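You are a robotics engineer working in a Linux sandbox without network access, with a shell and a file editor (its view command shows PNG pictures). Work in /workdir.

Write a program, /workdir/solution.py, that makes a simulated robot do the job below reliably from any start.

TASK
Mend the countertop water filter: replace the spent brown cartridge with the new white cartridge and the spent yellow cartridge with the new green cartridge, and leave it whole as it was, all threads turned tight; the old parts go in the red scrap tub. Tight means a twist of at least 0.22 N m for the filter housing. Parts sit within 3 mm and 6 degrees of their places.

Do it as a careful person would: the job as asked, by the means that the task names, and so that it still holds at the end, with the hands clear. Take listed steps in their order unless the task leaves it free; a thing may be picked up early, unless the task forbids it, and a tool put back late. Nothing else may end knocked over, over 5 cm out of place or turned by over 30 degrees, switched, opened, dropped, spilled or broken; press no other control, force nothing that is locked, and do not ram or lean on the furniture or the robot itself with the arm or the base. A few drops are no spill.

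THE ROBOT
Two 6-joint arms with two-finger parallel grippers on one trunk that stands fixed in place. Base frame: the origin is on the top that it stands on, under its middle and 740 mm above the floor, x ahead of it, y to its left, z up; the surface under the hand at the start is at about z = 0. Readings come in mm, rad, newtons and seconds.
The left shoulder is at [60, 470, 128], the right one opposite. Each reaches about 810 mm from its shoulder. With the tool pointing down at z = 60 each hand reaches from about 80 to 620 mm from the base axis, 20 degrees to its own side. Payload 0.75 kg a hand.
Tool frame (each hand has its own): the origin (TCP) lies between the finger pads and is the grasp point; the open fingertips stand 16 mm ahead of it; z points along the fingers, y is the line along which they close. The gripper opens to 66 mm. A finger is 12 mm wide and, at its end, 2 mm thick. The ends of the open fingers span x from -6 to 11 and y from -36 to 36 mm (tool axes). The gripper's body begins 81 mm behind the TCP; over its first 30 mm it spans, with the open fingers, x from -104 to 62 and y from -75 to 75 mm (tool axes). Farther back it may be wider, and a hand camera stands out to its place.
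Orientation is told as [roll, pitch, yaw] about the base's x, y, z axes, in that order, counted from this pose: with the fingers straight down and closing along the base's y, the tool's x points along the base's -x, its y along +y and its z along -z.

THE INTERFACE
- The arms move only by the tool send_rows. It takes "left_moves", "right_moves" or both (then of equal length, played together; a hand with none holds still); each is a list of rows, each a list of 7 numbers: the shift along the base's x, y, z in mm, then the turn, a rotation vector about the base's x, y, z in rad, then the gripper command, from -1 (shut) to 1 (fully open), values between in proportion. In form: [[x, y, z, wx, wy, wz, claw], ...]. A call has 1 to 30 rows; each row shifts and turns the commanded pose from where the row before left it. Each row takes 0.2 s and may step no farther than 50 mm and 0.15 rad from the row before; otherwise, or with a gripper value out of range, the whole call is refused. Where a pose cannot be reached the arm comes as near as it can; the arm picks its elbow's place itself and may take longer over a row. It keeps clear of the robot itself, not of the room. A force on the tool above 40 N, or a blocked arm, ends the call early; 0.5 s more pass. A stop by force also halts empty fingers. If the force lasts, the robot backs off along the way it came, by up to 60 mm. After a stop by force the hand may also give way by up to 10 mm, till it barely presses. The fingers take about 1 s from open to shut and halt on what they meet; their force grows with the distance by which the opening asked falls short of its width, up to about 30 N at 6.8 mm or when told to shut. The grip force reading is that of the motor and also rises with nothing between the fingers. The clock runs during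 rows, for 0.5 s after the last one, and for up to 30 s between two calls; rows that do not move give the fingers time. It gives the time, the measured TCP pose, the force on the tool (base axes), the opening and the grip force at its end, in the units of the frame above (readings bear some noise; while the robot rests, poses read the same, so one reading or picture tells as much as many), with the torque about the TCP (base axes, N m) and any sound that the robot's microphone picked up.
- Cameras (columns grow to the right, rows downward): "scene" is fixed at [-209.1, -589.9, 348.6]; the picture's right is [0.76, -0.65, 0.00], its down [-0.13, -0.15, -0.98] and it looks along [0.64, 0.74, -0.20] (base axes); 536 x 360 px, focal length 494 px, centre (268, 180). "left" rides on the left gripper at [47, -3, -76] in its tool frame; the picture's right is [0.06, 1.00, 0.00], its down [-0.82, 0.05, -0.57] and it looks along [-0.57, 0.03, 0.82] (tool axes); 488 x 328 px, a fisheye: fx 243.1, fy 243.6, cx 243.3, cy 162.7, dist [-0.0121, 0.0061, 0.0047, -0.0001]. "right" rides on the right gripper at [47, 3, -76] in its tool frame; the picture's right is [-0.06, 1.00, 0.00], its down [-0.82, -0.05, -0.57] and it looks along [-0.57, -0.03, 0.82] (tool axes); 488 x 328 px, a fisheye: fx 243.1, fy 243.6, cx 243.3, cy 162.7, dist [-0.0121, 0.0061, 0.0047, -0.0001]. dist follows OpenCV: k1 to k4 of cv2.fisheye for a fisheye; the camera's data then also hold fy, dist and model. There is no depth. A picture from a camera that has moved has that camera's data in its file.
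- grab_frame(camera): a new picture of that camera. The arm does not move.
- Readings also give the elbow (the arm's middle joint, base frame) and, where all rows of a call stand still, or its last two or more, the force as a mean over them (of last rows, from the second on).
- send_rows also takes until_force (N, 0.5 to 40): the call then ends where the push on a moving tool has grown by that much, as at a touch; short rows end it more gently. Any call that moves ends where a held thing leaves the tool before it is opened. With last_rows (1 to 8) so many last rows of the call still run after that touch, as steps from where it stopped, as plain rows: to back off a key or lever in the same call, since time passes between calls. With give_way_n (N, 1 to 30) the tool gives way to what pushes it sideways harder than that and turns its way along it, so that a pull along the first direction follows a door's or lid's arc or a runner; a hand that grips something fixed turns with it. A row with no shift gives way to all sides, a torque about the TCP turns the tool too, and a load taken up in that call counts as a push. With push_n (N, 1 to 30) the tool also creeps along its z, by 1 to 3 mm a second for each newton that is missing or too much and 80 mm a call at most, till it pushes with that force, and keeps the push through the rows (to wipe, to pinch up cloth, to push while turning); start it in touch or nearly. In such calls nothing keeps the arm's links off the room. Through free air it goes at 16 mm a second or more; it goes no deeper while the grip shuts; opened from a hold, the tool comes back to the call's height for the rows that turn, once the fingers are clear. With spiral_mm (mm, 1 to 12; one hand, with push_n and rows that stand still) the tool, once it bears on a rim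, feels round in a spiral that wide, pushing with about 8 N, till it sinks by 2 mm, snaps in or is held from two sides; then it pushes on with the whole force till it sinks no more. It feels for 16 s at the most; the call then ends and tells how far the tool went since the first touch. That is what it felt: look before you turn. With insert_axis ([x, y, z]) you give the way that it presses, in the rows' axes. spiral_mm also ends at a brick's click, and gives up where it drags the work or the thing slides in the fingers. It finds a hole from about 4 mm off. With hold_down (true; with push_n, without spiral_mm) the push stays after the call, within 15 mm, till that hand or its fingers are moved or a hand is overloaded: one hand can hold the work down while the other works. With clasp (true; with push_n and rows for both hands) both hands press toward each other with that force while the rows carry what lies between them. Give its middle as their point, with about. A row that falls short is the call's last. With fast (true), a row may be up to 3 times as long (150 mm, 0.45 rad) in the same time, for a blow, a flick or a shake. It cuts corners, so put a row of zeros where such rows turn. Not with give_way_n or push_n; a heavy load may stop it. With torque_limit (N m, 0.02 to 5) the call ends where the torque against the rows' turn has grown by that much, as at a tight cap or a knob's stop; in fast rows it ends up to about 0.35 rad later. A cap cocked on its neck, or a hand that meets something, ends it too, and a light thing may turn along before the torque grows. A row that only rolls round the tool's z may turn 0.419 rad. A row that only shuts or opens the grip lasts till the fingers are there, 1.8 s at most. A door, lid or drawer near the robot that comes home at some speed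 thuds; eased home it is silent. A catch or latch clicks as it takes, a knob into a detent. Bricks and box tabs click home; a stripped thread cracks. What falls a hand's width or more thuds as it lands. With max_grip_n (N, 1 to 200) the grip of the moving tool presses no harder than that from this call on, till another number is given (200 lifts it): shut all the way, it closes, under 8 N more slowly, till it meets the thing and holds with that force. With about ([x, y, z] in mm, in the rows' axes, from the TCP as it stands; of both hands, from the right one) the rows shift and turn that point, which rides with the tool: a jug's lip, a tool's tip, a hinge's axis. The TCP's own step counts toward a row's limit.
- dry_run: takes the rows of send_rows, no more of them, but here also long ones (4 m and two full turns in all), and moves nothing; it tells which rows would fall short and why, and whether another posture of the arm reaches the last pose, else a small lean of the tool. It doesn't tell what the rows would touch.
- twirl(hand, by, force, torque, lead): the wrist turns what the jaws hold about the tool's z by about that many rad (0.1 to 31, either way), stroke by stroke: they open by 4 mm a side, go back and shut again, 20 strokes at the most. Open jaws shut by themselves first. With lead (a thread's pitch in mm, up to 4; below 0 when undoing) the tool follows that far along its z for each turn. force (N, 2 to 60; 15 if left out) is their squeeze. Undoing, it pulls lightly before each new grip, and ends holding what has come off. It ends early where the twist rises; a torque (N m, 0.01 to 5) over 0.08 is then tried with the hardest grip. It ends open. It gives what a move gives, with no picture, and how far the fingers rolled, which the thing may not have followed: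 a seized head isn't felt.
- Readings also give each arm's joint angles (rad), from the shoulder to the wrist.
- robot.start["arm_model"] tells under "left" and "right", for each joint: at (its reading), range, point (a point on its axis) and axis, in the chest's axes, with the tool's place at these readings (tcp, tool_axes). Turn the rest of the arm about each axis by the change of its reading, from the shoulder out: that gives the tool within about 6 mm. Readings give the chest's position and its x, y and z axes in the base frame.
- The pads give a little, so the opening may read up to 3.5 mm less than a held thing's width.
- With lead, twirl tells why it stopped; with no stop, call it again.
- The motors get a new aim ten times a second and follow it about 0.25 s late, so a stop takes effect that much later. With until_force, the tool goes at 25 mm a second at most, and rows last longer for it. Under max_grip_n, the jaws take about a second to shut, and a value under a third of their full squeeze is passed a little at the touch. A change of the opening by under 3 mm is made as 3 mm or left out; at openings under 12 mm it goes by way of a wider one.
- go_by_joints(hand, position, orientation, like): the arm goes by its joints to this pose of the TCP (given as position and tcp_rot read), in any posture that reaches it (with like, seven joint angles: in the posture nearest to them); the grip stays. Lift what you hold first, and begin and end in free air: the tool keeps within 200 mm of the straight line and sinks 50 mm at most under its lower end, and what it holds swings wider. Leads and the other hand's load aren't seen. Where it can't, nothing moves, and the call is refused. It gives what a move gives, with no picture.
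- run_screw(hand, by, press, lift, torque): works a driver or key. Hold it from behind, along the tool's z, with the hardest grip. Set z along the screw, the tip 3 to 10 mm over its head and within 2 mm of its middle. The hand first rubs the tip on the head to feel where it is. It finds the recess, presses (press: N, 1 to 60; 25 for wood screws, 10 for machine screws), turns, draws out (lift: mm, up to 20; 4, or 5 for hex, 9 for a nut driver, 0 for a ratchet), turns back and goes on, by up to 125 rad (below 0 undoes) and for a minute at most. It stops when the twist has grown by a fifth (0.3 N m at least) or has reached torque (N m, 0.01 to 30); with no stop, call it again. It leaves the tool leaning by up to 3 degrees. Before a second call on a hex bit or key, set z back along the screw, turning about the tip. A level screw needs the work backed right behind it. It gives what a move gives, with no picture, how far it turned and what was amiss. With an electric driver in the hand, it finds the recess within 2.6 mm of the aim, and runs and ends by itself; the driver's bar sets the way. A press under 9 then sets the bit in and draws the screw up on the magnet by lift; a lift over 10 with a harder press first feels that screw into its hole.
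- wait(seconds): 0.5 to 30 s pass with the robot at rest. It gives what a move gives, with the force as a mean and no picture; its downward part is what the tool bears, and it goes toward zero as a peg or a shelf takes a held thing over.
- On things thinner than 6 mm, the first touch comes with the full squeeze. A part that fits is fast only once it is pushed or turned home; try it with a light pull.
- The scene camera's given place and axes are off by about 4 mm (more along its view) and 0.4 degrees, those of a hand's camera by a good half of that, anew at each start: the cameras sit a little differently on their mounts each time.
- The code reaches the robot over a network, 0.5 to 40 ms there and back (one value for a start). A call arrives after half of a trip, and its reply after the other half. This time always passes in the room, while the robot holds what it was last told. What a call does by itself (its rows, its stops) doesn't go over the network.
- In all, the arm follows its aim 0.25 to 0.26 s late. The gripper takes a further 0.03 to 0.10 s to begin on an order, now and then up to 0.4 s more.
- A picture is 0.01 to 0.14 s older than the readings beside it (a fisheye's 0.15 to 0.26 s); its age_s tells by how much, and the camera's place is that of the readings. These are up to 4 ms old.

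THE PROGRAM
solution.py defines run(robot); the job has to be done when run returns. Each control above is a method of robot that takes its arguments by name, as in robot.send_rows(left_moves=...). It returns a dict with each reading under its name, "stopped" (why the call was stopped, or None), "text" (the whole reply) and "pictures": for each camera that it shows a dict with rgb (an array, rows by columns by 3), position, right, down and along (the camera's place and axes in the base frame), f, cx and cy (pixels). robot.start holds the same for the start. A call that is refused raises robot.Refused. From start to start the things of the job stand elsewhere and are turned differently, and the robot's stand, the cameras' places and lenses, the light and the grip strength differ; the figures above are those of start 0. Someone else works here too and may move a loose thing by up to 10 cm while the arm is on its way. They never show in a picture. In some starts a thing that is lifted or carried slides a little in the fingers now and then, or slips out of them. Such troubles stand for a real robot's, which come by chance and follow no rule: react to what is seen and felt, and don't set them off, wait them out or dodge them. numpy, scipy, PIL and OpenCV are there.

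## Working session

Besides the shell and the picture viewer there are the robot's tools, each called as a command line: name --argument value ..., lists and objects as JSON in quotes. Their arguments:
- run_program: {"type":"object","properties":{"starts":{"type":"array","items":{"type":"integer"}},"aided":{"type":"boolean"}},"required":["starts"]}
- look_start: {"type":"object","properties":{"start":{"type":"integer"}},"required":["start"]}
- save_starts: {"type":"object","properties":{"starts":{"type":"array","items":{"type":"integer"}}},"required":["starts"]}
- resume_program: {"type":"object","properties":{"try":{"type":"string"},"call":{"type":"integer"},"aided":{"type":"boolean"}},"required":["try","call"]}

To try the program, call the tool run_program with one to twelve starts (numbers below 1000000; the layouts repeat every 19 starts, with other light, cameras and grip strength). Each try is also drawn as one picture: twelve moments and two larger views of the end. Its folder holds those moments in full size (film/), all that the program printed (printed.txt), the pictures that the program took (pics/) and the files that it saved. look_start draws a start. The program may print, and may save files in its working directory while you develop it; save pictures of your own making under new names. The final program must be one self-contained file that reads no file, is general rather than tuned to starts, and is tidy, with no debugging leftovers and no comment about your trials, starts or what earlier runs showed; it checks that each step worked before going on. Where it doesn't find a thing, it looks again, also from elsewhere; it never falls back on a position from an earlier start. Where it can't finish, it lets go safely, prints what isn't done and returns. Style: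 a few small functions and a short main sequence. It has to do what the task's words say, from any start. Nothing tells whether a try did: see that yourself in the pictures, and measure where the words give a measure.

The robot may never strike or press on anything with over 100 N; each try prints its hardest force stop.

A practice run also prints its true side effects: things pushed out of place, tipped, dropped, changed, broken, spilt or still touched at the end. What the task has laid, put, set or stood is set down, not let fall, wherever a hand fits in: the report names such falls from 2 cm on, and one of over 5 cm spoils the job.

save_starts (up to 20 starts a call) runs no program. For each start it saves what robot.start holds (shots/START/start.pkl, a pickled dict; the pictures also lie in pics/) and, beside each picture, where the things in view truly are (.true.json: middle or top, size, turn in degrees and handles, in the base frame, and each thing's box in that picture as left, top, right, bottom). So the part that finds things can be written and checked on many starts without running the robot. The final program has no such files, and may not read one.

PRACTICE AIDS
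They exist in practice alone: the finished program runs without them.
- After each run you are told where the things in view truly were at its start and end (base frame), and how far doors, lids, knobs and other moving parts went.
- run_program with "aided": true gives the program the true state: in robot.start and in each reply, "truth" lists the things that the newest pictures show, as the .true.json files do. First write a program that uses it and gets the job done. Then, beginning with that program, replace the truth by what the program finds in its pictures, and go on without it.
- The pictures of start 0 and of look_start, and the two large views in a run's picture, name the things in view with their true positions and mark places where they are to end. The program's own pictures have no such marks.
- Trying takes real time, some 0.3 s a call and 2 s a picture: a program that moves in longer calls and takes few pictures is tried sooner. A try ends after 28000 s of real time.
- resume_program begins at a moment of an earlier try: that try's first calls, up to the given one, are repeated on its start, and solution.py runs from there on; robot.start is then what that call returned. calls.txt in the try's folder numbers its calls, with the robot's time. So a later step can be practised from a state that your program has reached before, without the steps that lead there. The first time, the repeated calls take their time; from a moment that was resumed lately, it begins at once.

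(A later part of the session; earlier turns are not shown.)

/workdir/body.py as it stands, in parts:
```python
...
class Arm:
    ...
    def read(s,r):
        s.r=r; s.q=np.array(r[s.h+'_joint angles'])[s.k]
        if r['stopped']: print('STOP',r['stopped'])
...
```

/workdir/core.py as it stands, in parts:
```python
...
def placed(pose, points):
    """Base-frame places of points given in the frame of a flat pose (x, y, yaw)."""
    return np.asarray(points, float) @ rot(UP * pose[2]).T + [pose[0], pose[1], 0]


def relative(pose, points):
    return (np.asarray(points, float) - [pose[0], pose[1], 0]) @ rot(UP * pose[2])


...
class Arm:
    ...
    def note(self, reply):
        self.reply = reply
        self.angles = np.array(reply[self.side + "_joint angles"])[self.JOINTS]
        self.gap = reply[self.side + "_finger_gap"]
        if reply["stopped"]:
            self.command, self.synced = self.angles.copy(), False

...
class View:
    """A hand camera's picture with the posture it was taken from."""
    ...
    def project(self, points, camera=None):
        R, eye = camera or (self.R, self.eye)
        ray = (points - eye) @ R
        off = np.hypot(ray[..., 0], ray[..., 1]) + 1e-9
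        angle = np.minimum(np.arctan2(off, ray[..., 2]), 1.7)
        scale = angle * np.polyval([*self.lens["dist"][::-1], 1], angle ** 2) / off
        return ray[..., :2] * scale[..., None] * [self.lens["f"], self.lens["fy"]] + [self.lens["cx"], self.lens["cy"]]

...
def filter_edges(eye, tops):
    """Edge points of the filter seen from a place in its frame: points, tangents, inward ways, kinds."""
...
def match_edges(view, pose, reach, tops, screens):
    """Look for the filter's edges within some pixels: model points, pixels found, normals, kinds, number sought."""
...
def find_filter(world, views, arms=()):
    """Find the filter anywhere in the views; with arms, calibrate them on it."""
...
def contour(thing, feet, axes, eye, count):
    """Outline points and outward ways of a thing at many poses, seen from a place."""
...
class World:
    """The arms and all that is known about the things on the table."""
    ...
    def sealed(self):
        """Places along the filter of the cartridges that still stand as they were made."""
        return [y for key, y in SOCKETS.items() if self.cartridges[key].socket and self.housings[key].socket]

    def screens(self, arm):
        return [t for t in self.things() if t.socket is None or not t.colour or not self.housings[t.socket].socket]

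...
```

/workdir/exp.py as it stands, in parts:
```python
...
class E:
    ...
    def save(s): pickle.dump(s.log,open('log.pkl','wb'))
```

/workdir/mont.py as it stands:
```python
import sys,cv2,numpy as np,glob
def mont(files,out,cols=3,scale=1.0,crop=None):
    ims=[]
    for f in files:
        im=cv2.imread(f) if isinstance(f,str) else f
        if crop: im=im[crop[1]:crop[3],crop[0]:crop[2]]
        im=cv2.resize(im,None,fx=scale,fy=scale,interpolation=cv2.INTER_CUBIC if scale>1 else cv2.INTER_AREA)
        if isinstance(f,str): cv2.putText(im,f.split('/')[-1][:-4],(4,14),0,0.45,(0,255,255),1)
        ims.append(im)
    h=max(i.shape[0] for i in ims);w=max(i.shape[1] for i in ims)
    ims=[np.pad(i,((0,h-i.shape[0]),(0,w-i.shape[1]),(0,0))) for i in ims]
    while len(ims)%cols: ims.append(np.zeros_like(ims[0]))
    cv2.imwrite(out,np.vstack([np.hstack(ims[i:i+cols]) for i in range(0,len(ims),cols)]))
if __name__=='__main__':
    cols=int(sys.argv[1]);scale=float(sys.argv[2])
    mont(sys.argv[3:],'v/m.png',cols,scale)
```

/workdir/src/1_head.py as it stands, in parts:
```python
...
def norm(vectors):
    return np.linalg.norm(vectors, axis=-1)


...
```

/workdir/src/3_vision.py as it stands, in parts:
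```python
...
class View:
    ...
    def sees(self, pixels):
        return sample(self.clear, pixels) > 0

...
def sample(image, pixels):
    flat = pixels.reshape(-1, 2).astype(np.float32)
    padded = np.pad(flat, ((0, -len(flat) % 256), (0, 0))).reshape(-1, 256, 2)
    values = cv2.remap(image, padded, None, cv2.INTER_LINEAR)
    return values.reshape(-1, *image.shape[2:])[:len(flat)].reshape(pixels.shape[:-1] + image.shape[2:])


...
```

```bash
cd /workdir && rm -f B.pkl D.pkl F.pkl && python3 - <<'E'
import re
s=open('src/3_vision.py').read()
s=s.replace("padded = np.pad(flat, ((0, -len(flat) % 256), (0, 0))).reshape(-1, 256, 2)","padded = np.pad(flat, ((0, 1024 - len(flat) % 1024), (0, 0))).reshape(-1, 1024, 2)")
open('src/3_vision.py','w').write(s)
E
cat src/[1-4]*.py > core.py && time python3 t_survey.py; cat body.py exp.py
```

```text
5 True 2.2s [-17.8   9.9] 7.09 [array([-0.8, -0.2, -0.3, -2.5, -1.8,  1. ]), array([ 1.4,  0.3,  0.4, -3. , -1.4, -4.1])] (np.int64(1090), np.float64(0.6947100063734863))
   tub 0.4s [26. 16.] 7.000000000000014 0.83
    white 1.0s [-18.5  -6.2] 0.37
    green 0.7s [-6.7 -1.4] 0.78
   cal left ['14/0.17[-12.6   8.8]', '21/0.23[-13.3   9.5]', '9/0.08[-7.8  9.7]', '14/0.12[-13.2   6.4]']
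   cal right ['90/0.53[-12.2  -1.7]', '100/0.58[-12.3  -1.9]', '79/0.68[-11.4  -2. ]', '166/0.92[-11.7  -1.4]']
18 True 2.3s [-4.1 -2.1] -0.34 [array([ 0. ,  0.1,  0. , -0.3,  0.4, -1.1]), array([ 0.7, -0.3, -0.2, -0.8, -0.2, -3.7])] (np.int64(1526), np.float64(0.9181708784596871))
   tub 0.4s [-4. -1.] 178.00000000000023 0.88
    white 1.0s [ 395.7 -232.3] 0.27
    green 0.7s [-4.6 -1.2] 0.88
   cal left ['155/0.76[-3.3 -0.5]', '167/0.79[-3.4 -0.2]', '108/0.84[-3.4  0.5]', '194/0.83[-4.  -0.6]']
   cal right ['91/0.43[-0.8 -0.7]', '103/0.49[-1.  -0.3]', '102/0.74[-2.   0.4]', '139/0.59[-2.7  0.2]']
16 True 2.2s [ 3.3 -0.3] 0.79 [array([ 1.1,  0. , -0.3, -0.9, -1.5, -0.6]), array([-0.7,  0.2, -0.3,  2.2, -0.9,  3.9])] (np.int64(1440), np.float64(0.9230769230769231))
   tub 0.4s [0. 1.] 179.0 0.92
    white 1.0s [ 552.5 -230.9] 0.23
    green 0.7s [2.2 1.2] 0.85
   cal left ['188/0.90[-0.3  0. ]', '190/0.90[0.3 1. ]', '104/0.76[-0.1  1. ]', '178/0.75[0.7 1.2]']
   cal right ['119/0.55[2.7 0.5]', '124/0.57[2.3 0.8]', '62/0.38[ 2.5 -4.6]', '92/0.36[ 3.8 -3.4]']
8 True 2.2s [-5.6  3.4] -0.78 [array([ 1.3, -0.1, -0.3, -3.3,  1.1, -2.5]), array([-0.4, -0.1, -0.5,  1.1,  2.7,  1.4])] (np.int64(1375), np.float64(0.9203480589022758))
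   tub 0.4s [-3.  3.] 2.842170943040401e-14 0.89
    white 1.0s [461.5 260.5] 0.21
    green 0.7s [-2.5  7.5] 0.81
   cal left ['94/0.59[-6.5  3.8]', '100/0.56[-5.5  3.4]', '78/0.57[-5.1  4.1]', '198/0.91[-5.9  3.8]']
   cal right ['154/0.64[-6.6  4.1]', '176/0.75[-6.7  5. ]', '49/0.33[-6.1  2.6]', '53/0.20[-1.3  8. ]']
4 True 2.2s [-7.1 -2.5] -1.94 [array([ 0.6,  0. , -0.4, -2.4, -0.5,  0.4]), array([ 0.1,  0.3, -0.2,  0.1,  2.8,  1.9])] (np.int64(1434), np.float64(0.9348109517601043))
   tub 0.4s [-1. -6.] 179.00000000000003 0.88
    white 1.0s [-8.9  2.1] 0.5
    green 0.7s [-5.5  1.4] 0.83
   cal left ['39/0.26[-5.7  3.7]', '109/0.62[-2.4  2.7]', '116/0.84[-2.5  1.9]', '192/0.87[-2.2  3.3]']
   cal right ['40/0.18[-0.2  3.6]', '26/0.11[-0.8  8.9]', '11/0.08[-5.9 11.9]', '40/0.15[-2.2 17.1]']
import numpy as np, pickle, cv2
from scipy.spatial.transform import Rotation as Rot
np.set_printoptions(precision=1,suppress=True,linewidth=200)
DOWN=np.diag([-1.,1,-1])
def rot(v): return cv2.Rodrigues(np.asarray(v,float))[0]
def unrot(R): return Rot.from_matrix(R).as_rotvec()
LOG=[]
class Arm:
    def __init__(s,robot,h):
        s.robot=robot;s.h=h;start=robot.start
        m=start['arm_model'][h]; k=[0,1,3,4,5,6]; s.k=k
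        C=np.array(start['chest axes']).T; o=np.array(start['chest position'])
        s.q0=np.array(m['at'])[k]; s.P=np.array(m['point'])[k]@C.T+o; s.A=np.array(m['axis'])[k]@C.T
        s.A/=np.linalg.norm(s.A,axis=1)[:,None]
        s.p0=C@m['tcp']+o; s.R0=Rot.from_matrix(C@np.array(m['tool_axes']).T).as_matrix()
        s.read(start); s.qc=s.q.copy(); s.up=np.array([6,12,0,5,5,5])*1e-3; s.dn=np.array([-6,-12,-20,-5,-5,-5])*1e-3
    def read(s,r):
        s.r=r; s.q=np.array(r[s.h+'_joint angles'])[s.k]
        if r['stopped']: print('STOP',r['stopped'])
    def fk(s,q):
        R=np.eye(3);t=np.zeros(3);A=[];P=[]
        for a,p,d in zip(s.A,s.P,q-s.q0):
            A.append(R@a);P.append(R@p+t); E=rot(a*d)
            t=t+R@(p-E@p); R=R@E
        p=R@s.p0+t; A=np.array(A);P=np.array(P)
        return R@s.R0,p,np.vstack([np.cross(A,p-P).T,A.T])
    def ik(s,R,p,q):
        q=q.copy()
        for i in range(40):
            R1,p1,J=s.fk(q); d=np.linalg.solve(J,np.r_[p-p1,unrot(R@R1.T)]); q+=d*min(1,.3/max(abs(d).max(),1e-9))
        return q if abs(d).max()<1e-4 and q[2]>0.1 else None
    def sync(s):
        R,p,_=s.fk(s.q)
        r=s.robot.go_by_joints(hand=s.h,position=list(p),orientation=list(Rot.from_matrix(R@DOWN.T).as_euler('xyz')),like=s.r[s.h+'_joint angles'])
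        s.qc=s.q.copy(); s.read(r); print('sync',r['time_s'],(s.qc-s.q)*1000)
    def goq(s,q,tag=''):
        n=1
        while True:
            Ps=[s.fk(s.qc+(q-s.qc)*t) for t in np.linspace(0,1,n+1)]
            rows=[[*(b[1]-a[1]),*unrot(b[0]@a[0].T),1] for a,b in zip(Ps,Ps[1:])]
            A=np.array(rows)
            if np.linalg.norm(A[:,:3],axis=1).max()<30 and np.linalg.norm(A[:,3:6],axis=1).max()<.145: break
            n+=1
        q0=s.q; rows.append([0]*6+[1])
        for i in range(0,len(rows),30): s.read(s.robot.send_rows(**{s.h+'_moves':rows[i:i+30]}))
        s.qc=q.copy(); lag=s.qc-s.q; mv=s.q-q0
        s.up=np.where(mv>.003,lag,np.maximum(s.up,lag)); s.dn=np.where(mv<-.003,lag,np.minimum(s.dn,lag))
        LOG.append(('mv',s.h,s.qc.copy(),s.q.copy(),q0,tag))
    def go(s,R,p,it=1,j6=None):
        q=s.q.copy()
        if j6 is not None: q[5]=j6
        qt=s.ik(R,np.array(p,float),q)
        if qt is None or abs(qt[5])>3: print('unreach',p); return False
        o=[]
        for i in range(it):
            e=qt-s.q
            s.goq(np.where(abs(e)<.0012,s.qc,qt+np.where(e>0,s.up,s.dn)),i)
            R1,p1,_=s.fk(s.q); o.append(f'{p1-p} {np.degrees(np.linalg.norm(unrot(R1@R.T))):.1f}')
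        if it>1: print(s.h,' | '.join(o))
        return True
    def pic(s,tag):
        r=s.robot.grab_frame(camera=s.h); LOG.append(('pic',s.h,s.q.copy(),r['pictures'][s.h],{k:v for k,v in s.r.items() if k not in('truth','pictures','text')},tag,r.get('truth')))
def run(robot):
    L,Rr=Arm(robot,'left'),Arm(robot,'right')
    T={t['name']:np.array(t['centre']) for t in robot.start['truth'] if 'centre' in t}
    for a,sg in((L,1),(Rr,-1)):
        a.sync(); a.go(DOWN,[200,190*sg,290])
    for a,sg in((L,1),(Rr,-1)):
        for j6 in (-2.6,-1.55,-.5,.5,1.55,2.6):
            q=a.qc.copy(); q[5]=j6; a.goq(q); a.pic('survey')
    for a,sg,nm,b in((L,1,'spent brown cartridge',Rr),(Rr,-1,'spent yellow cartridge',L)):
        b.go(DOWN,[220,-330*sg,290])
        x,y,_=T[nm]
        for d,z,yaw,lean,it in [((0,0),235,0,0,1),((0,0),190,0,0,4),((3,3),190,0,0,3),((-3,-3),190,0,0,3),((0,0),190,1.2,0,1),((0,0),190,-1.2,0,1),((0,0),190,-2.4,0,1),((0,0),235,0,0,3),((-60,-40*sg),235,0,0,1),((-50,60*sg),235,0,0,1),((-20,0),245,0,.4,1),((-100,0),245,0,-.3,1)]:
            R=rot([0,lean,0])@rot([0,0,yaw*sg])@DOWN
            if a.go(R,[x+d[0],y+d[1],z],it,j6=.9+yaw): a.pic('cal')
        a.go(DOWN,[200,250*sg,290])
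    pickle.dump((robot.start,LOG),open('log.pkl','wb'))
import numpy as np, pickle
from scipy.spatial.transform import Rotation as Rot
np.set_printoptions(precision=2,suppress=True,linewidth=200)
SKIP=('time_s','left_','right_','chest','left joints','right joints')
class E:
    def __init__(s,robot,hand='left',names=()):
        s.robot=robot; s.h=hand; s.r=robot.start; s.log=[]; s.names=names; s.g=1; s.truth=robot.start.get('truth')
    def rec(s,tag,r):
        s.log.append((tag,r)); h=s.h
        if r.get('truth'): s.truth=r['truth']
        if h+'_position' in r:
            s.r=r
            extra=' | '.join(l for l in r['text'].split('\n') if not l.startswith(SKIP))
            print(f"#{len(s.log)} {tag} t={r['time_s']} p={r[h+'_position']} r={r[h+'_tcp_rot']} F={r[h+'_force']} T={r[h+'_ft_torque']} gap={r[h+'_finger_gap']} gf={r[h+'_gripper_force']} j6={r[h+'_joint angles'][-1]} {r['stopped'] or ''} {extra}")
        return r
    def p(s): return np.array(s.r[s.h+'_position'])
    def mv(s,d,w=(0,0,0),g=None,n=None,still=0,**k):
        if g is not None: s.g=g
        d=np.array(d,float);w=np.array(w,float)
        n=n or int(max(1,np.ceil(np.linalg.norm(d)/25),np.ceil(np.linalg.norm(w)/0.12)))
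        rows=[[*(d/n),*(w/n),s.g]]*n+[[0,0,0,0,0,0,s.g]]*still
        return s.rec(f'mv {d.round(1)} {w.round(2)} {s.g} {k or ""}',s.robot.send_rows(**{s.h+'_moves':rows},**k))
    def to(s,p,**k): return s.mv(np.array(p)-s.p(),**k)
    def twirl(s,**k): return s.rec(f'twirl {k}',s.robot.twirl(hand=s.h,**k))
    def pic(s,cam=None):
        r=s.rec('pic',s.robot.grab_frame(camera=cam or s.h))
        for t in r.get('truth',[]):
            if 'centre' in t and any(t['name']==n and (y is None or abs(t['centre'][1]-y)<42) for n,y in s.names): print('      ',t['name'],t['centre'],t['yaw'],t['tilt'])
        return r
    def save(s): pickle.dump(s.log,open('log.pkl','wb'))
real	0m26.438s
user	0m33.633s
sys	0m0.268s
```

```bash
cd /workdir && cat > viz.py <<'E'
import numpy as np, cv2
from PIL import Image
import core
from core import *
def draw(view,w,things=(),edges=True,scale=1,reach=None):
    im=cv2.resize(np.clip(view.rgb,0,255).astype(np.uint8),None,fx=scale,fy=scale,interpolation=cv2.INTER_CUBIC)
    m=cv2.resize(view.clear,None,fx=scale,fy=scale,interpolation=cv2.INTER_NEAREST)==0
    im[m]=(im[m]*0.6).astype(np.uint8)
    def dots(px,c):
        for x,y in (px+.5)*scale-.5:
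            if 0<=x<im.shape[1]-1 and 0<=y<im.shape[0]-1: im[int(round(y)),int(round(x))]=c
    if edges and w.filter is not None:
        model,*_=filter_edges(relative(w.filter,view.eye),w.sealed()); dots(view.project(placed(w.filter,model)),(255,0,0))
        if reach: dots(match_edges(view,w.filter,reach,w.sealed(),w.screens(view.arm))[1],(255,255,0))
    for t in things:
        if t.foot is not None: dots(view.project(contour(t,t.foot[None],t.axis[None],view.eye,14)[0][0]),(255,0,255))
    return im
def sheet(ims,cols=3,out='v/m.png'):
    ims=[i if i.ndim==3 else np.dstack([np.clip(i*255,0,255).astype(np.uint8)]*3) for i in ims]
    while len(ims)%cols: ims.append(ims[0]*0)
    Image.fromarray(np.vstack([np.hstack(ims[i:i+cols]) for i in range(0,len(ims),cols)])).save(out)
E
cat > t1.py <<'E'
import sys,pickle
from viz import *
RUNS={5:'runs/007_start5',18:'runs/008_start18',16:'runs/008_start16',8:'runs/008_start8',4:'runs/008_start4'}
class Fake: pass
def load(i):
    st,LOG=pickle.load(open(RUNS[i]+'/log.pkl','rb')); rb=Fake(); rb.start=st
    w=World(rb); A={a.side:a for a in w.arms}; V=[];C=[];T={}
    for e in LOG:
        if e[0]=='pic':
            a=A[e[1]]; a.note(e[4]); (V if e[5]=='survey' else C).append(View(a,e[3]))
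            T.update({t['name']:(np.array(t['centre']),t['yaw']) for t in e[6] if 'centre' in t})
    return w,V,C,T
if __name__=='__main__':
    w,V,C,T=load(int(sys.argv[1])); find_filter(w,V,w.arms)
    for c in('white','green'): w.cartridges[c].foot=T[c+' cartridge'][0]*[1,1,0]
    sheet([draw(v,w,[w.cartridges['white']],reach=5) for v in V])
E
python3 t1.py 5
```

```text
(no output)
```

View /workdir/v/m.png

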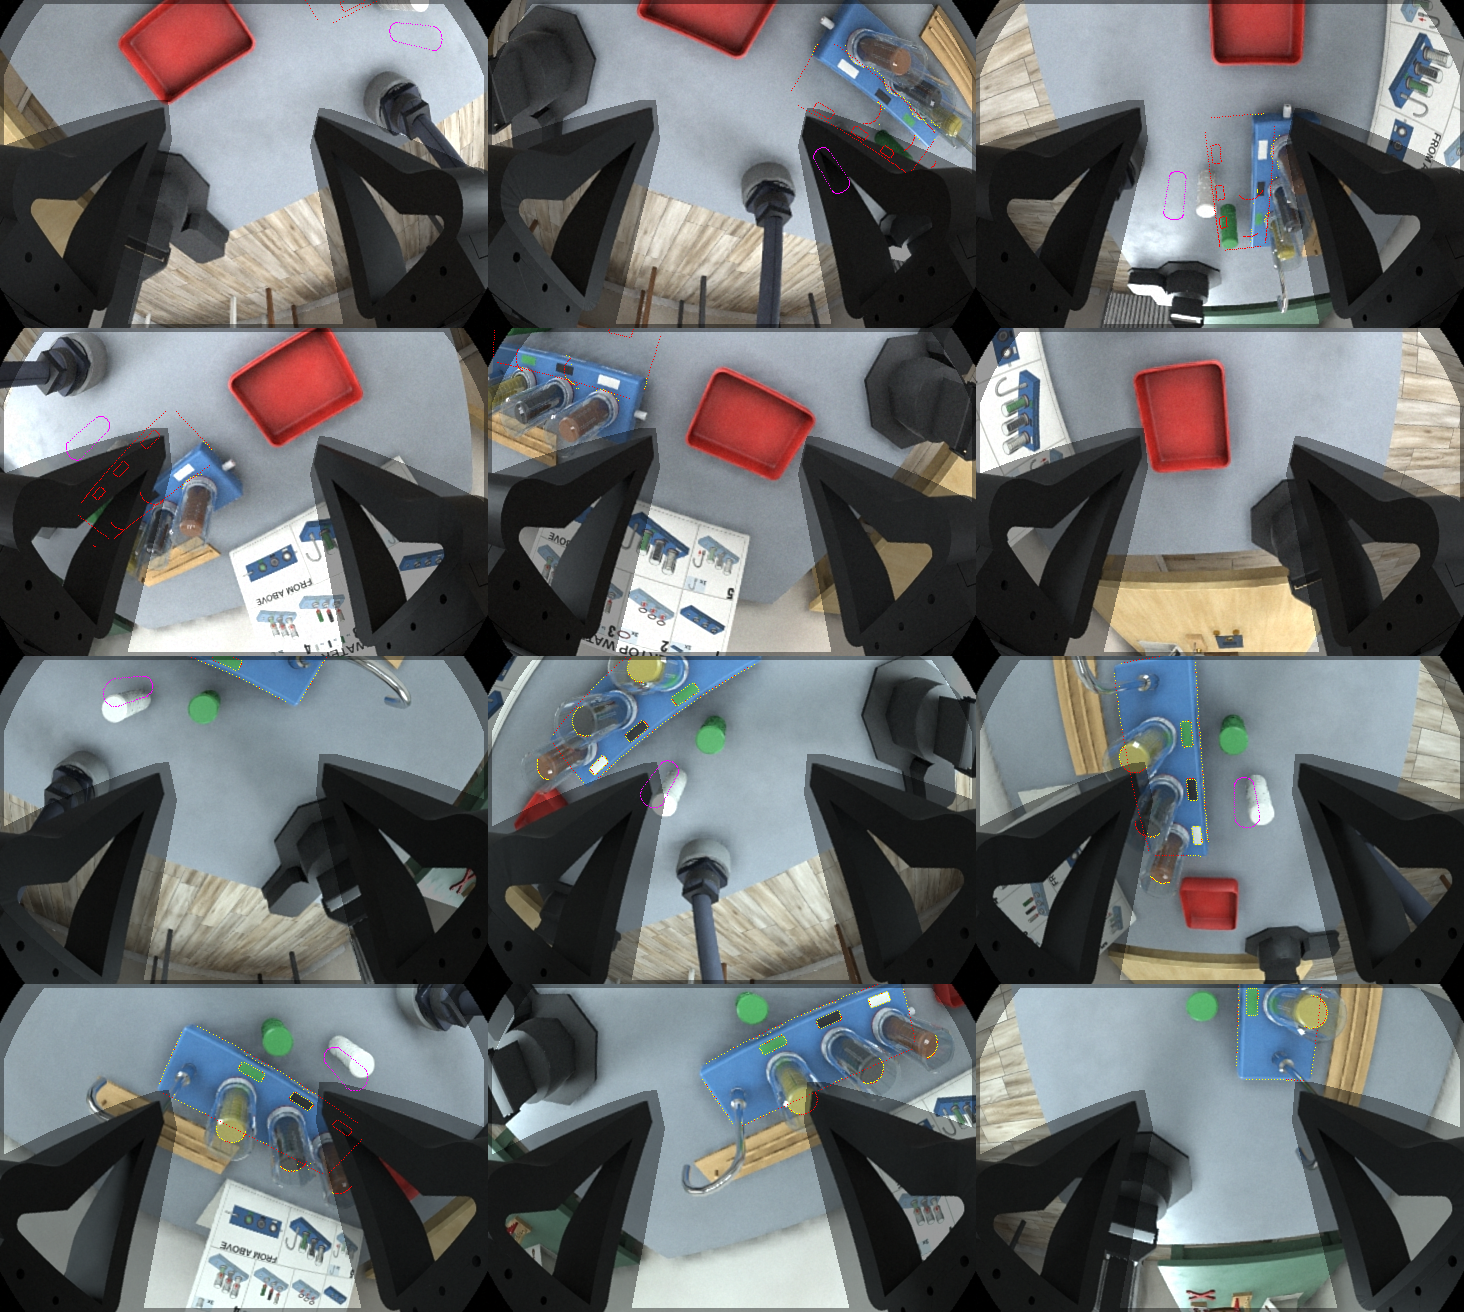

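```bash
cd /workdir && python3 t1.py 16
```

```text
(no output)
```

View /workdir/v/m.png

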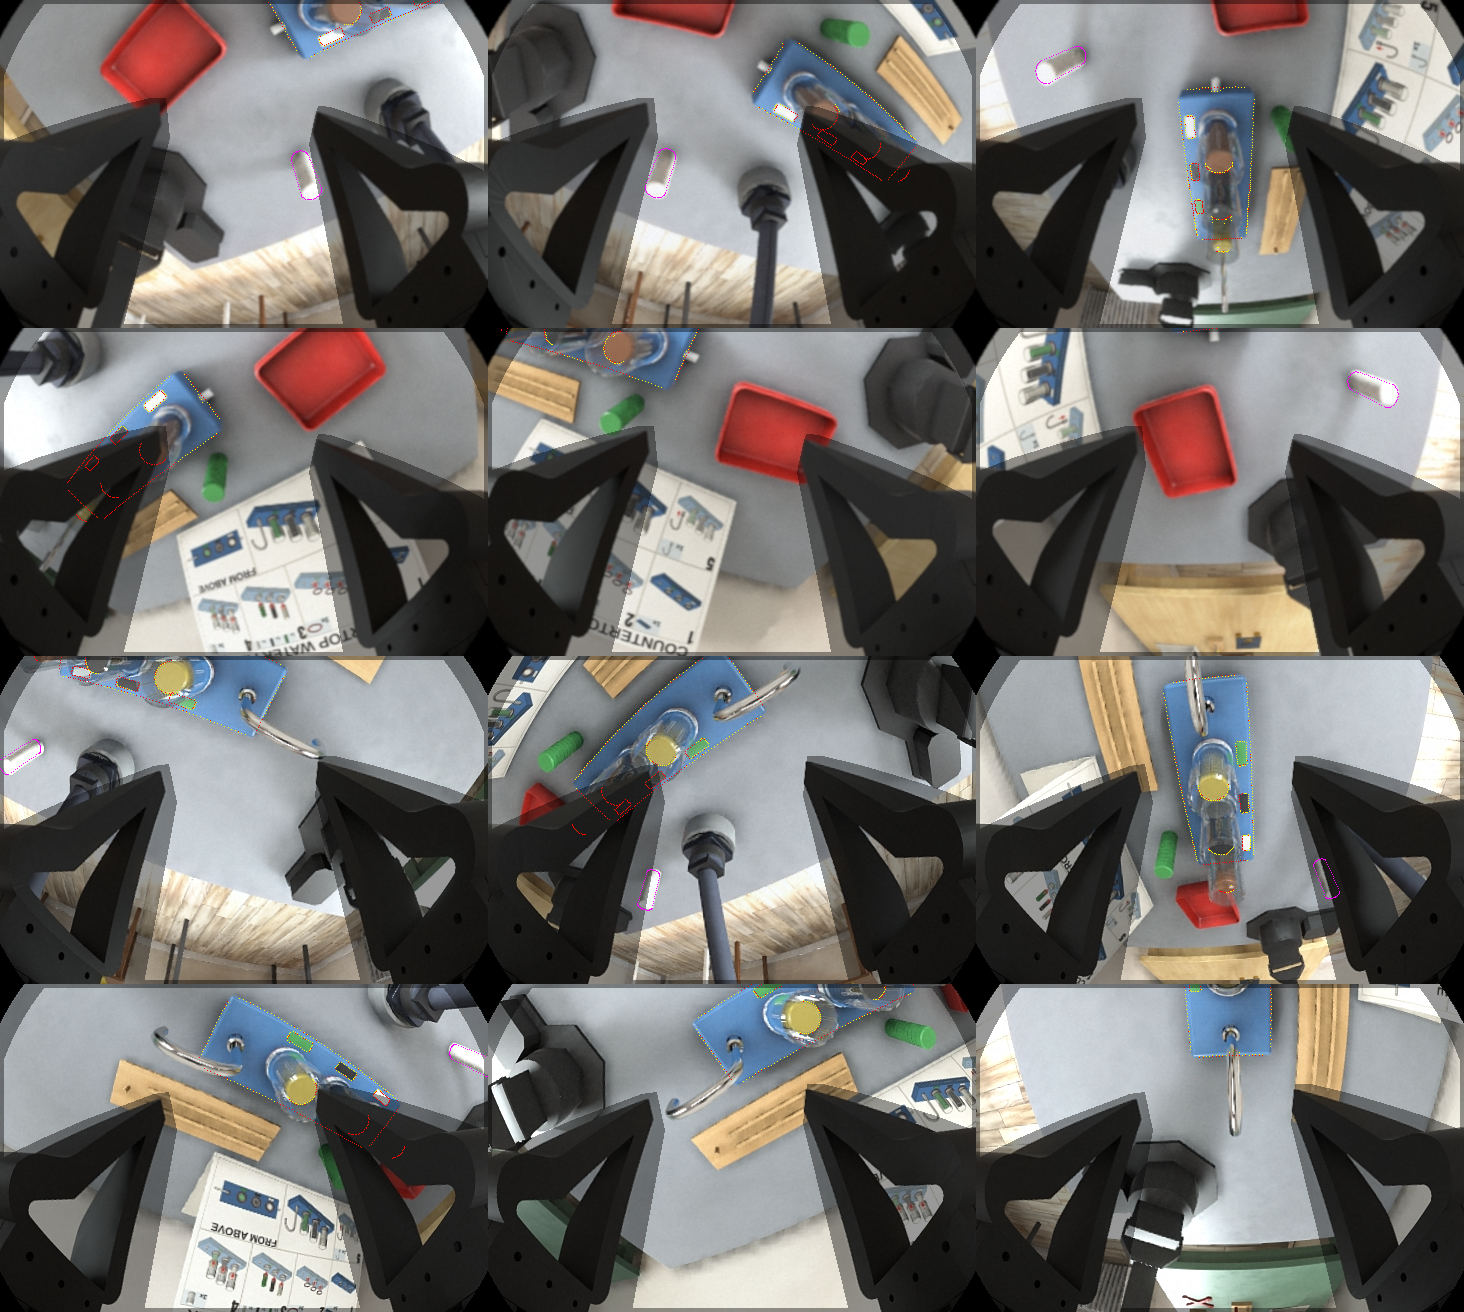

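```bash
cd /workdir && ls shots/0 shots/0/pics && python3 mont.py 5 0.6 $(for i in $(seq 0 18); do ls shots/$i/pics/*left.png; done)
```

```text
shots/0:
pics
start.pkl

shots/0/pics:
000_left.json
000_left.png
000_left.true.json
000_right.json
000_right.png
000_right.true.json
000_scene.json
000_scene.png
000_scene.true.json
```

View /workdir/v/m.png

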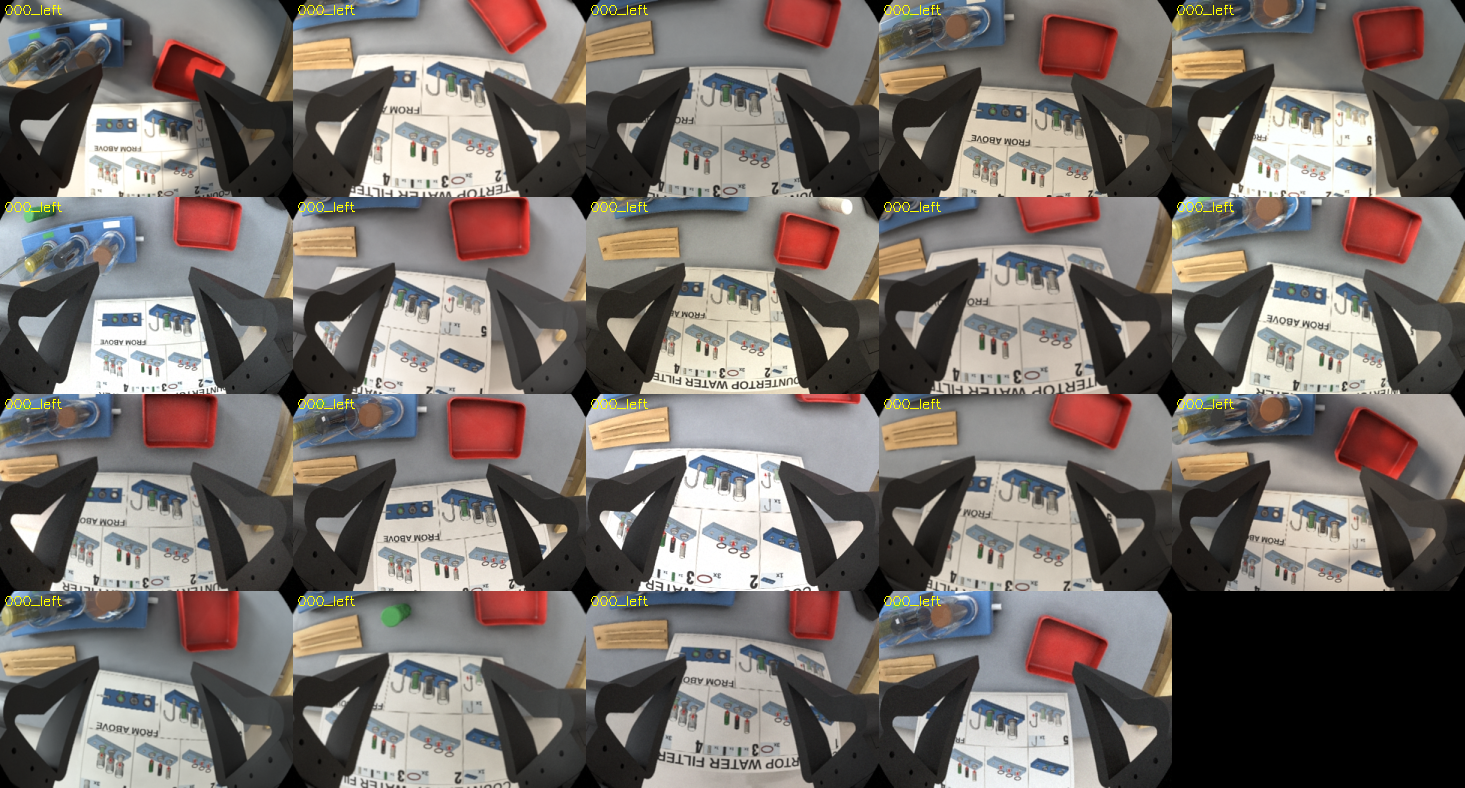

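```bash
cd /workdir && cat > t2.py <<'E'
from t1 import *
ims=[]
for i in (16,18,8,4,5):
    w,V,C,T=load(i); find_filter(w,V,w.arms)
    c=T['white cartridge'][0]; row=[]
    cand=sorted([v for v in V if v.sees(v.project(c[None]))[0] and (i!=5 or v.arm.side=='right')],key=lambda v:norm(v.eye-c))
    for v in (cand[0],cand[2],cand[-1]):
        x,y=v.project(c).astype(int); P=np.pad(v.rgb,((40,40),(40,40),(0,0)))[y:y+80,x:x+80]
        L=np.log(cv2.GaussianBlur(P,(0,0),.7)+12); L=L-np.median(L.reshape(-1,3),axis=0)
        row+=[P.astype(np.uint8),np.dstack([np.clip(128+700*(L[...,0]-L[...,2]),0,255).astype(np.uint8)]*3),np.dstack([np.clip(128+200*(L[...,1]),0,255).astype(np.uint8)]*3)]
    ims+=[cv2.resize(r,None,fx=2,fy=2) for r in row]
sheet(ims,9)
E
python3 t2.py
```

```text
(no output)
```

View /workdir/v/m.png

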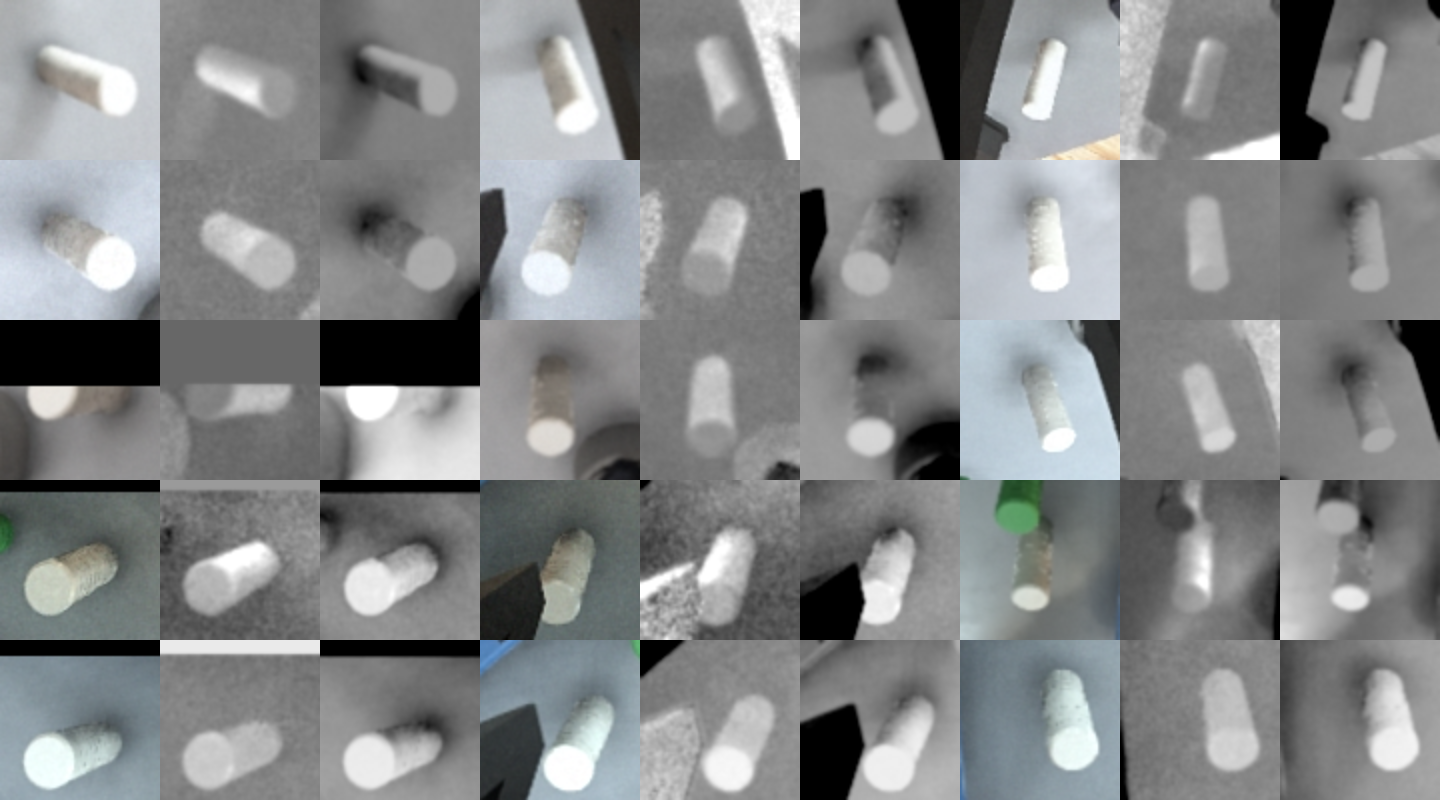

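```bash
cd /workdir && python3 - <<'E'
import json,glob,numpy as np
for i in range(19):
    T={}
    for f in glob.glob(f'shots/{i}/pics/*.true.json'):
        d=json.load(open(f)); d=d if isinstance(d,list) else d.get('things',d)
        for t in d:
            if 'centre' in t: T.setdefault(t['name'],t)
    if i==0: print(list(T))
    f=lambda n:(' '.join('%4d'%v for v in T[n]['centre'][:2])) if n in T else '   ?    ?'
    g=lambda k:[n for n in T if k in n]
    print(i,'F',f('black cartridge'),'| tub',f('red scrap tub'),T['red scrap tub']['yaw'],'| W',f('white cartridge'),'| G',f('green cartridge'),'|',[(n[:8],T[n]['centre'][:2],T[n]['yaw']) for n in g('leaf')+g('board')])
E
```

```text
['red seal', 'white cartridge', 'black cartridge', 'green cartridge', 'filter housing', 'filter spout', 'spent brown cartridge', 'spent yellow cartridge', 'filter base', 'seal board', 'red scrap tub']
0 F  350  -20 | tub  419  275 -106.0 | W  222  -16 | G  124   45 | [('seal boa', [490.0, -190.0], -90.0)]Traceback (most recent call last):
  File "<stdin>", line 11, in <module>
KeyError: 'red scrap tub'
```

```bash
cd /workdir && ls runs/006_start0/pics | tr '\n' ' '; tail -c 2500 runs/006_start0/printed.txt; python3 - <<'E'
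import pickle,numpy as np
s=pickle.load(open('/workdir/shots/0/start.pkl','rb'))
print(s['arm_model']['left']); print(s.keys())
E
```

```text
056_left.json 056_left.png 057_scene.json 057_scene.png 059_left.json 059_left.png 063_left.json 063_left.png 065_left.json 065_left.png 068_left.json 068_left.png 071_left.json 071_left.png 072_scene.json 072_scene.png 074_left.json 074_left.png 076_left.json 076_left.png 078_left.json 078_left.png 081_left.json 081_left.png 083_left.json 083_left.png 085_left.json 085_left.png 087_left.json 087_left.png 089_left.json 089_left.png 091_left.json 091_left.png 092_scene.json 092_scene.png 095_left.json 095_left.png 0, 86.0] -90.0 0
       spent brown cartridge [350.0, 65.0, 86.0] -90.0 0
#17 mv [ 117.9 -112.5   -6.4] [0. 0. 0.] 1  t=60.4 p=[346.5, 62.6, 203.4] r=[0.019, 0.016, -0.004] F=[-10.0, 12.2, -5.5] T=[-0.11, -0.05, 0.15] gap=66.1 gf=0.1 j6=0.955  
       spent brown cartridge [350.0, 65.0, 86.0] -90.0 0
#19 mv [  0.   0. -75.] [0. 0. 0.] 1  t=61.5 p=[348.8, 63.1, 125.2] r=[0.024, 0.019, 0.0] F=[8.5, -11.7, 3.4] T=[-0.1, 0.08, 0.08] gap=65.9 gf=0.0 j6=0.951  
       spent brown cartridge [350.0, 65.0, 86.0] -90.0 0
#21 mv [0. 0. 0.] [0. 0. 0.] -1  t=62.8 p=[348.8, 64.0, 121.8] r=[0.025, 0.019, -0.003] F=[4.0, -4.0, 0.5] T=[-0.15, -0.12, -0.02] gap=30.8 gf=29.8 j6=0.948  
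       spent brown cartridge [350.0, 63.0, 86.0] -90.0 2
#23 mv [0. 0. 7.] [0. 0. 0.] -1  t=63.5 p=[348.3, 64.4, 124.0] r=[0.028, 0.021, -0.003] F=[-0.1, 0.2, -6.6] T=[-0.32, -0.19, 0.02] gap=30.8 gf=30.4 j6=0.948  
       spent brown cartridge [350.0, 64.0, 88.0] -90.0 2
#25 mv [0. 0. 7.] [0. 0. 0.] -1  t=64.3 p=[348.3, 64.2, 130.7] r=[0.03, 0.023, -0.004] F=[0.6, -0.7, -7.4] T=[-0.29, -0.21, 0.0] gap=30.8 gf=30.2 j6=0.948  
       spent brown cartridge [350.0, 64.0, 95.0] -90.0 2
#27 mv [0. 0. 7.] [0. 0. 0.] -1  t=65.0 p=[348.2, 64.1, 137.6] r=[0.031, 0.024, -0.002] F=[0.4, -0.5, -7.0] T=[-0.22, -0.16, -0.04] gap=30.8 gf=30.1 j6=0.948  
       spent brown cartridge [350.0, 64.0, 102.0] -90.0 2
#29 mv [0. 0. 7.] [0. 0. 0.] -1  t=65.7 p=[347.9, 65.1, 144.0] r=[0.037, 0.028, -0.002] F=[-0.3, 0.2, -6.1] T=[-0.15, -0.07, -0.02] gap=30.8 gf=30.3 j6=0.948  
       spent brown cartridge [349.0, 65.0, 108.0] -90.0 3
#31 mv [ 0.  0. 20.] [0. 0. 0.] -1  t=66.4 p=[348.3, 64.4, 166.5] r=[0.031, 0.024, -0.002] F=[-2.0, 3.1, -4.8] T=[-0.1, -0.03, -0.01] gap=30.8 gf=30.0 j6=0.949  
       spent brown cartridge [350.0, 64.0, 131.0] -90.0 2
#33 mv [30.  0. 10.] [0. 0. 0.] -1  t=67.3 p=[377.0, 63.6, 185.3] r=[0.017, 0.016, 0.0] F=[-11.9, 13.0, -6.5] T=[-0.11, -0.06, 0.12] gap=30.8 gf=29.8 j6=0.906  
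       spent brown cartridge [378.0, 62.0, 150.0] -90.0 2
       spent brown cartridge [378.0, 62.0, 150.0] -90.0 2
#36 mv [-30.   0. -10.] [0. 0. 0.] -1  t=68.3 p=[351.7, 62.1, 168.0] r=[0.028, 0.023, -0.007] F=[11.1, -14.2, 2.6] T=[0.14, 0.07, -0.16] gap=30.8 gf=30.3 j6=0.942  
#37 mv [  0.   0. -60.] [0. 0. 0.] -1 {'until_force': 10} t=71.2 p=[348.7, 64.6, 121.4] r=[0.014, 0.012, -0.007] F=[4.9, -6.1, 10.4] T=[0.3, 0.35, -0.12] gap=30.8 gf=30.2 j6=0.942  
       spent brown cartridge [350.0, 64.0, 86.0] -90.0 1
{'at': [0.88, 0.17104, 0.00017, 1.23185, 0.00227, 1.75929, 0.87424], 'range': [[-3.05433, 3.05433], [-1.81514, 1.22173], [0.0, 0.0], [0.03491, 3.10669], [-3.05433, 3.05433], [-1.8326, 2.19911], [-3.05433, 3.05433]], 'point': [[60.0, 470.0, -48.0], [60.0, 470.0, 0.0], [60.0, 470.0, 0.0], [129.9, 385.4, 285.5], [255.6, 233.4, 318.9], [318.4, 157.4, 335.6], [316.8, 159.0, 230.9]], 'axis': [[0.0, 0.0, -1.0], [0.7707, 0.6372, 0.0], [0.0, 0.0, 0.0], [0.7707, 0.6372, 0.0], [-0.6282, 0.7599, -0.1671], [0.771, 0.6369, -0.0022], [0.0148, -0.0145, 0.9998]], 'slides': [False, False, False, False, False, False, False], 'tcp': [315.5, 160.3, 135.9], 'tool_axes': [[-0.9999, 0.0052, 0.0141], [0.0054, 0.9999, 0.0144], [-0.014, 0.0145, -0.9998]]}
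dict_keys(['stopped', 'text', 'time_s', 'left_position', 'left_tcp_rot', 'left_force', 'left_ft_torque', 'left_finger_gap', 'left_gripper_force', 'left_joint angles', 'left_elbow', 'right_position', 'right_tcp_rot', 'right_force', 'right_ft_torque', 'right_finger_gap', 'right_gripper_force', 'right_joint angles', 'right_elbow', 'chest position', 'chest axes', 'pictures', 'arm_model'])
```

```bash
cd /workdir && python3 - <<'E'
import json,glob,numpy as np
for i in range(19):
    T={}
    for f in glob.glob(f'shots/{i}/pics/*.true.json'):
        d=json.load(open(f)); d=d if isinstance(d,list) else d.get('things',d)
        for t in d:
            if 'centre' in t: T.setdefault(t['name'],t)
            elif i==0: print(t)
    f=lambda n:(' '.join('%4d'%v for v in T[n]['centre'][:2]))+' %4d'%T[n]['yaw'] if n in T else '   ?    ?    ?'
    g=lambda k:[n for n in T if k in n]
    print('%2d'%i,'F',f('black cartridge')[:9],'| tub',f('red scrap tub'),'| W',f('white cartridge')[:9],'| G',f('green cartridge')[:9],'|',[(n[:8],f(n)) for n in T if not any(k in n for k in('cartr','filter','seal','tub'))])
E
python3 mont.py 3 1 runs/006_start0/pics/0{56,63,65,68,71,81,87,91,95}_left.png
```

```text
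{'name': 'red scrap tub', 'top': [419.0, 275.0, 4.0], 'size': [152.0, 117.0], 'yaw': -106.0}
{'name': 'red scrap tub', 'top': [419.0, 275.0, 4.0], 'size': [152.0, 117.0], 'yaw': -106.0}
{'name': 'red scrap tub', 'top': [419.0, 275.0, 4.0], 'size': [152.0, 117.0], 'yaw': -106.0}
 0 F  350  -20 | tub  419  275 -106 | W  222  -16 | G  124   45 | []
 1 F  250  -20 | tub    ?    ?    ? | W   41  129 | G  142   89 | [('leaflet', ' 484  185  -88')]
 2 F  200  -70 | tub  267  238  -96 | W  126  221 | G   53  140 | [('leaflet', ' 510   76  -88')]
 3 F  300  -70 | tub  359  218  -93 | W  130  148 | G  128   22 | []
 4 F  300  -70 | tub  335  236  -68 | W  158  -83 | G  153    7 | [('leaflet', ' 599   26  -91')]
 5 F  300  -70 | tub  252  234  -91 | W  161  -61 | G  197 -158 | []
 6 F  250   30 | tub  318  311  -72 | W   32  309 | G  122  221 | []
 7 F  200  -70 | tub    ?    ?    ? | W  189  258 | G   94  132 | [('leaflet', ' 504   39  -90')]
 8 F  250   30 | tub    ?    ?    ? | W   56  112 | G  130  305 | [('leaflet', ' 489  240  -90')]
 9 F  300  -70 | tub  343  214  -97 | W  117  273 | G  207  203 | [('leaflet', ' 569  149 -101')]
10 F  300  -70 | tub  307  211  -85 | W   79   61 | G  136  136 | [('leaflet', ' 549  154  -90')]
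11 F  300  -70 | tub  328  207  -84 | W   55  131 | G  202  193 | [('leaflet', ' 562  175  -81')]
12 F  200  -70 | tub    ?    ?    ? | W   67  223 | G   78   43 | [('leaflet', ' 495    2  -90')]
13 F  200  -70 | tub  280  198 -101 | W   47  -85 | G   97  135 | [('leaflet', ' 517   63  -90')]
14 F  300  -70 | tub  370  204 -108 | W  143  331 | G  142 -101 | []
15 F  300  -70 | tub  305  191   12 | W  199   36 | G  192 -100 | []
16 F  200  -20 | tub    ?    ?    ? | W  -20  189 | G  305   65 | [('leaflet', ' 498   83  -92')]
17 F  200  -70 | tub    ?    ?    ? | W   25  281 | G   91 -153 | [('leaflet', ' 428  137  -89')]
18 F  300  -70 | tub  390  223 -103 | W  129   77 | G  168  -66 | [('leaflet', ' 608   43  -89')]
```

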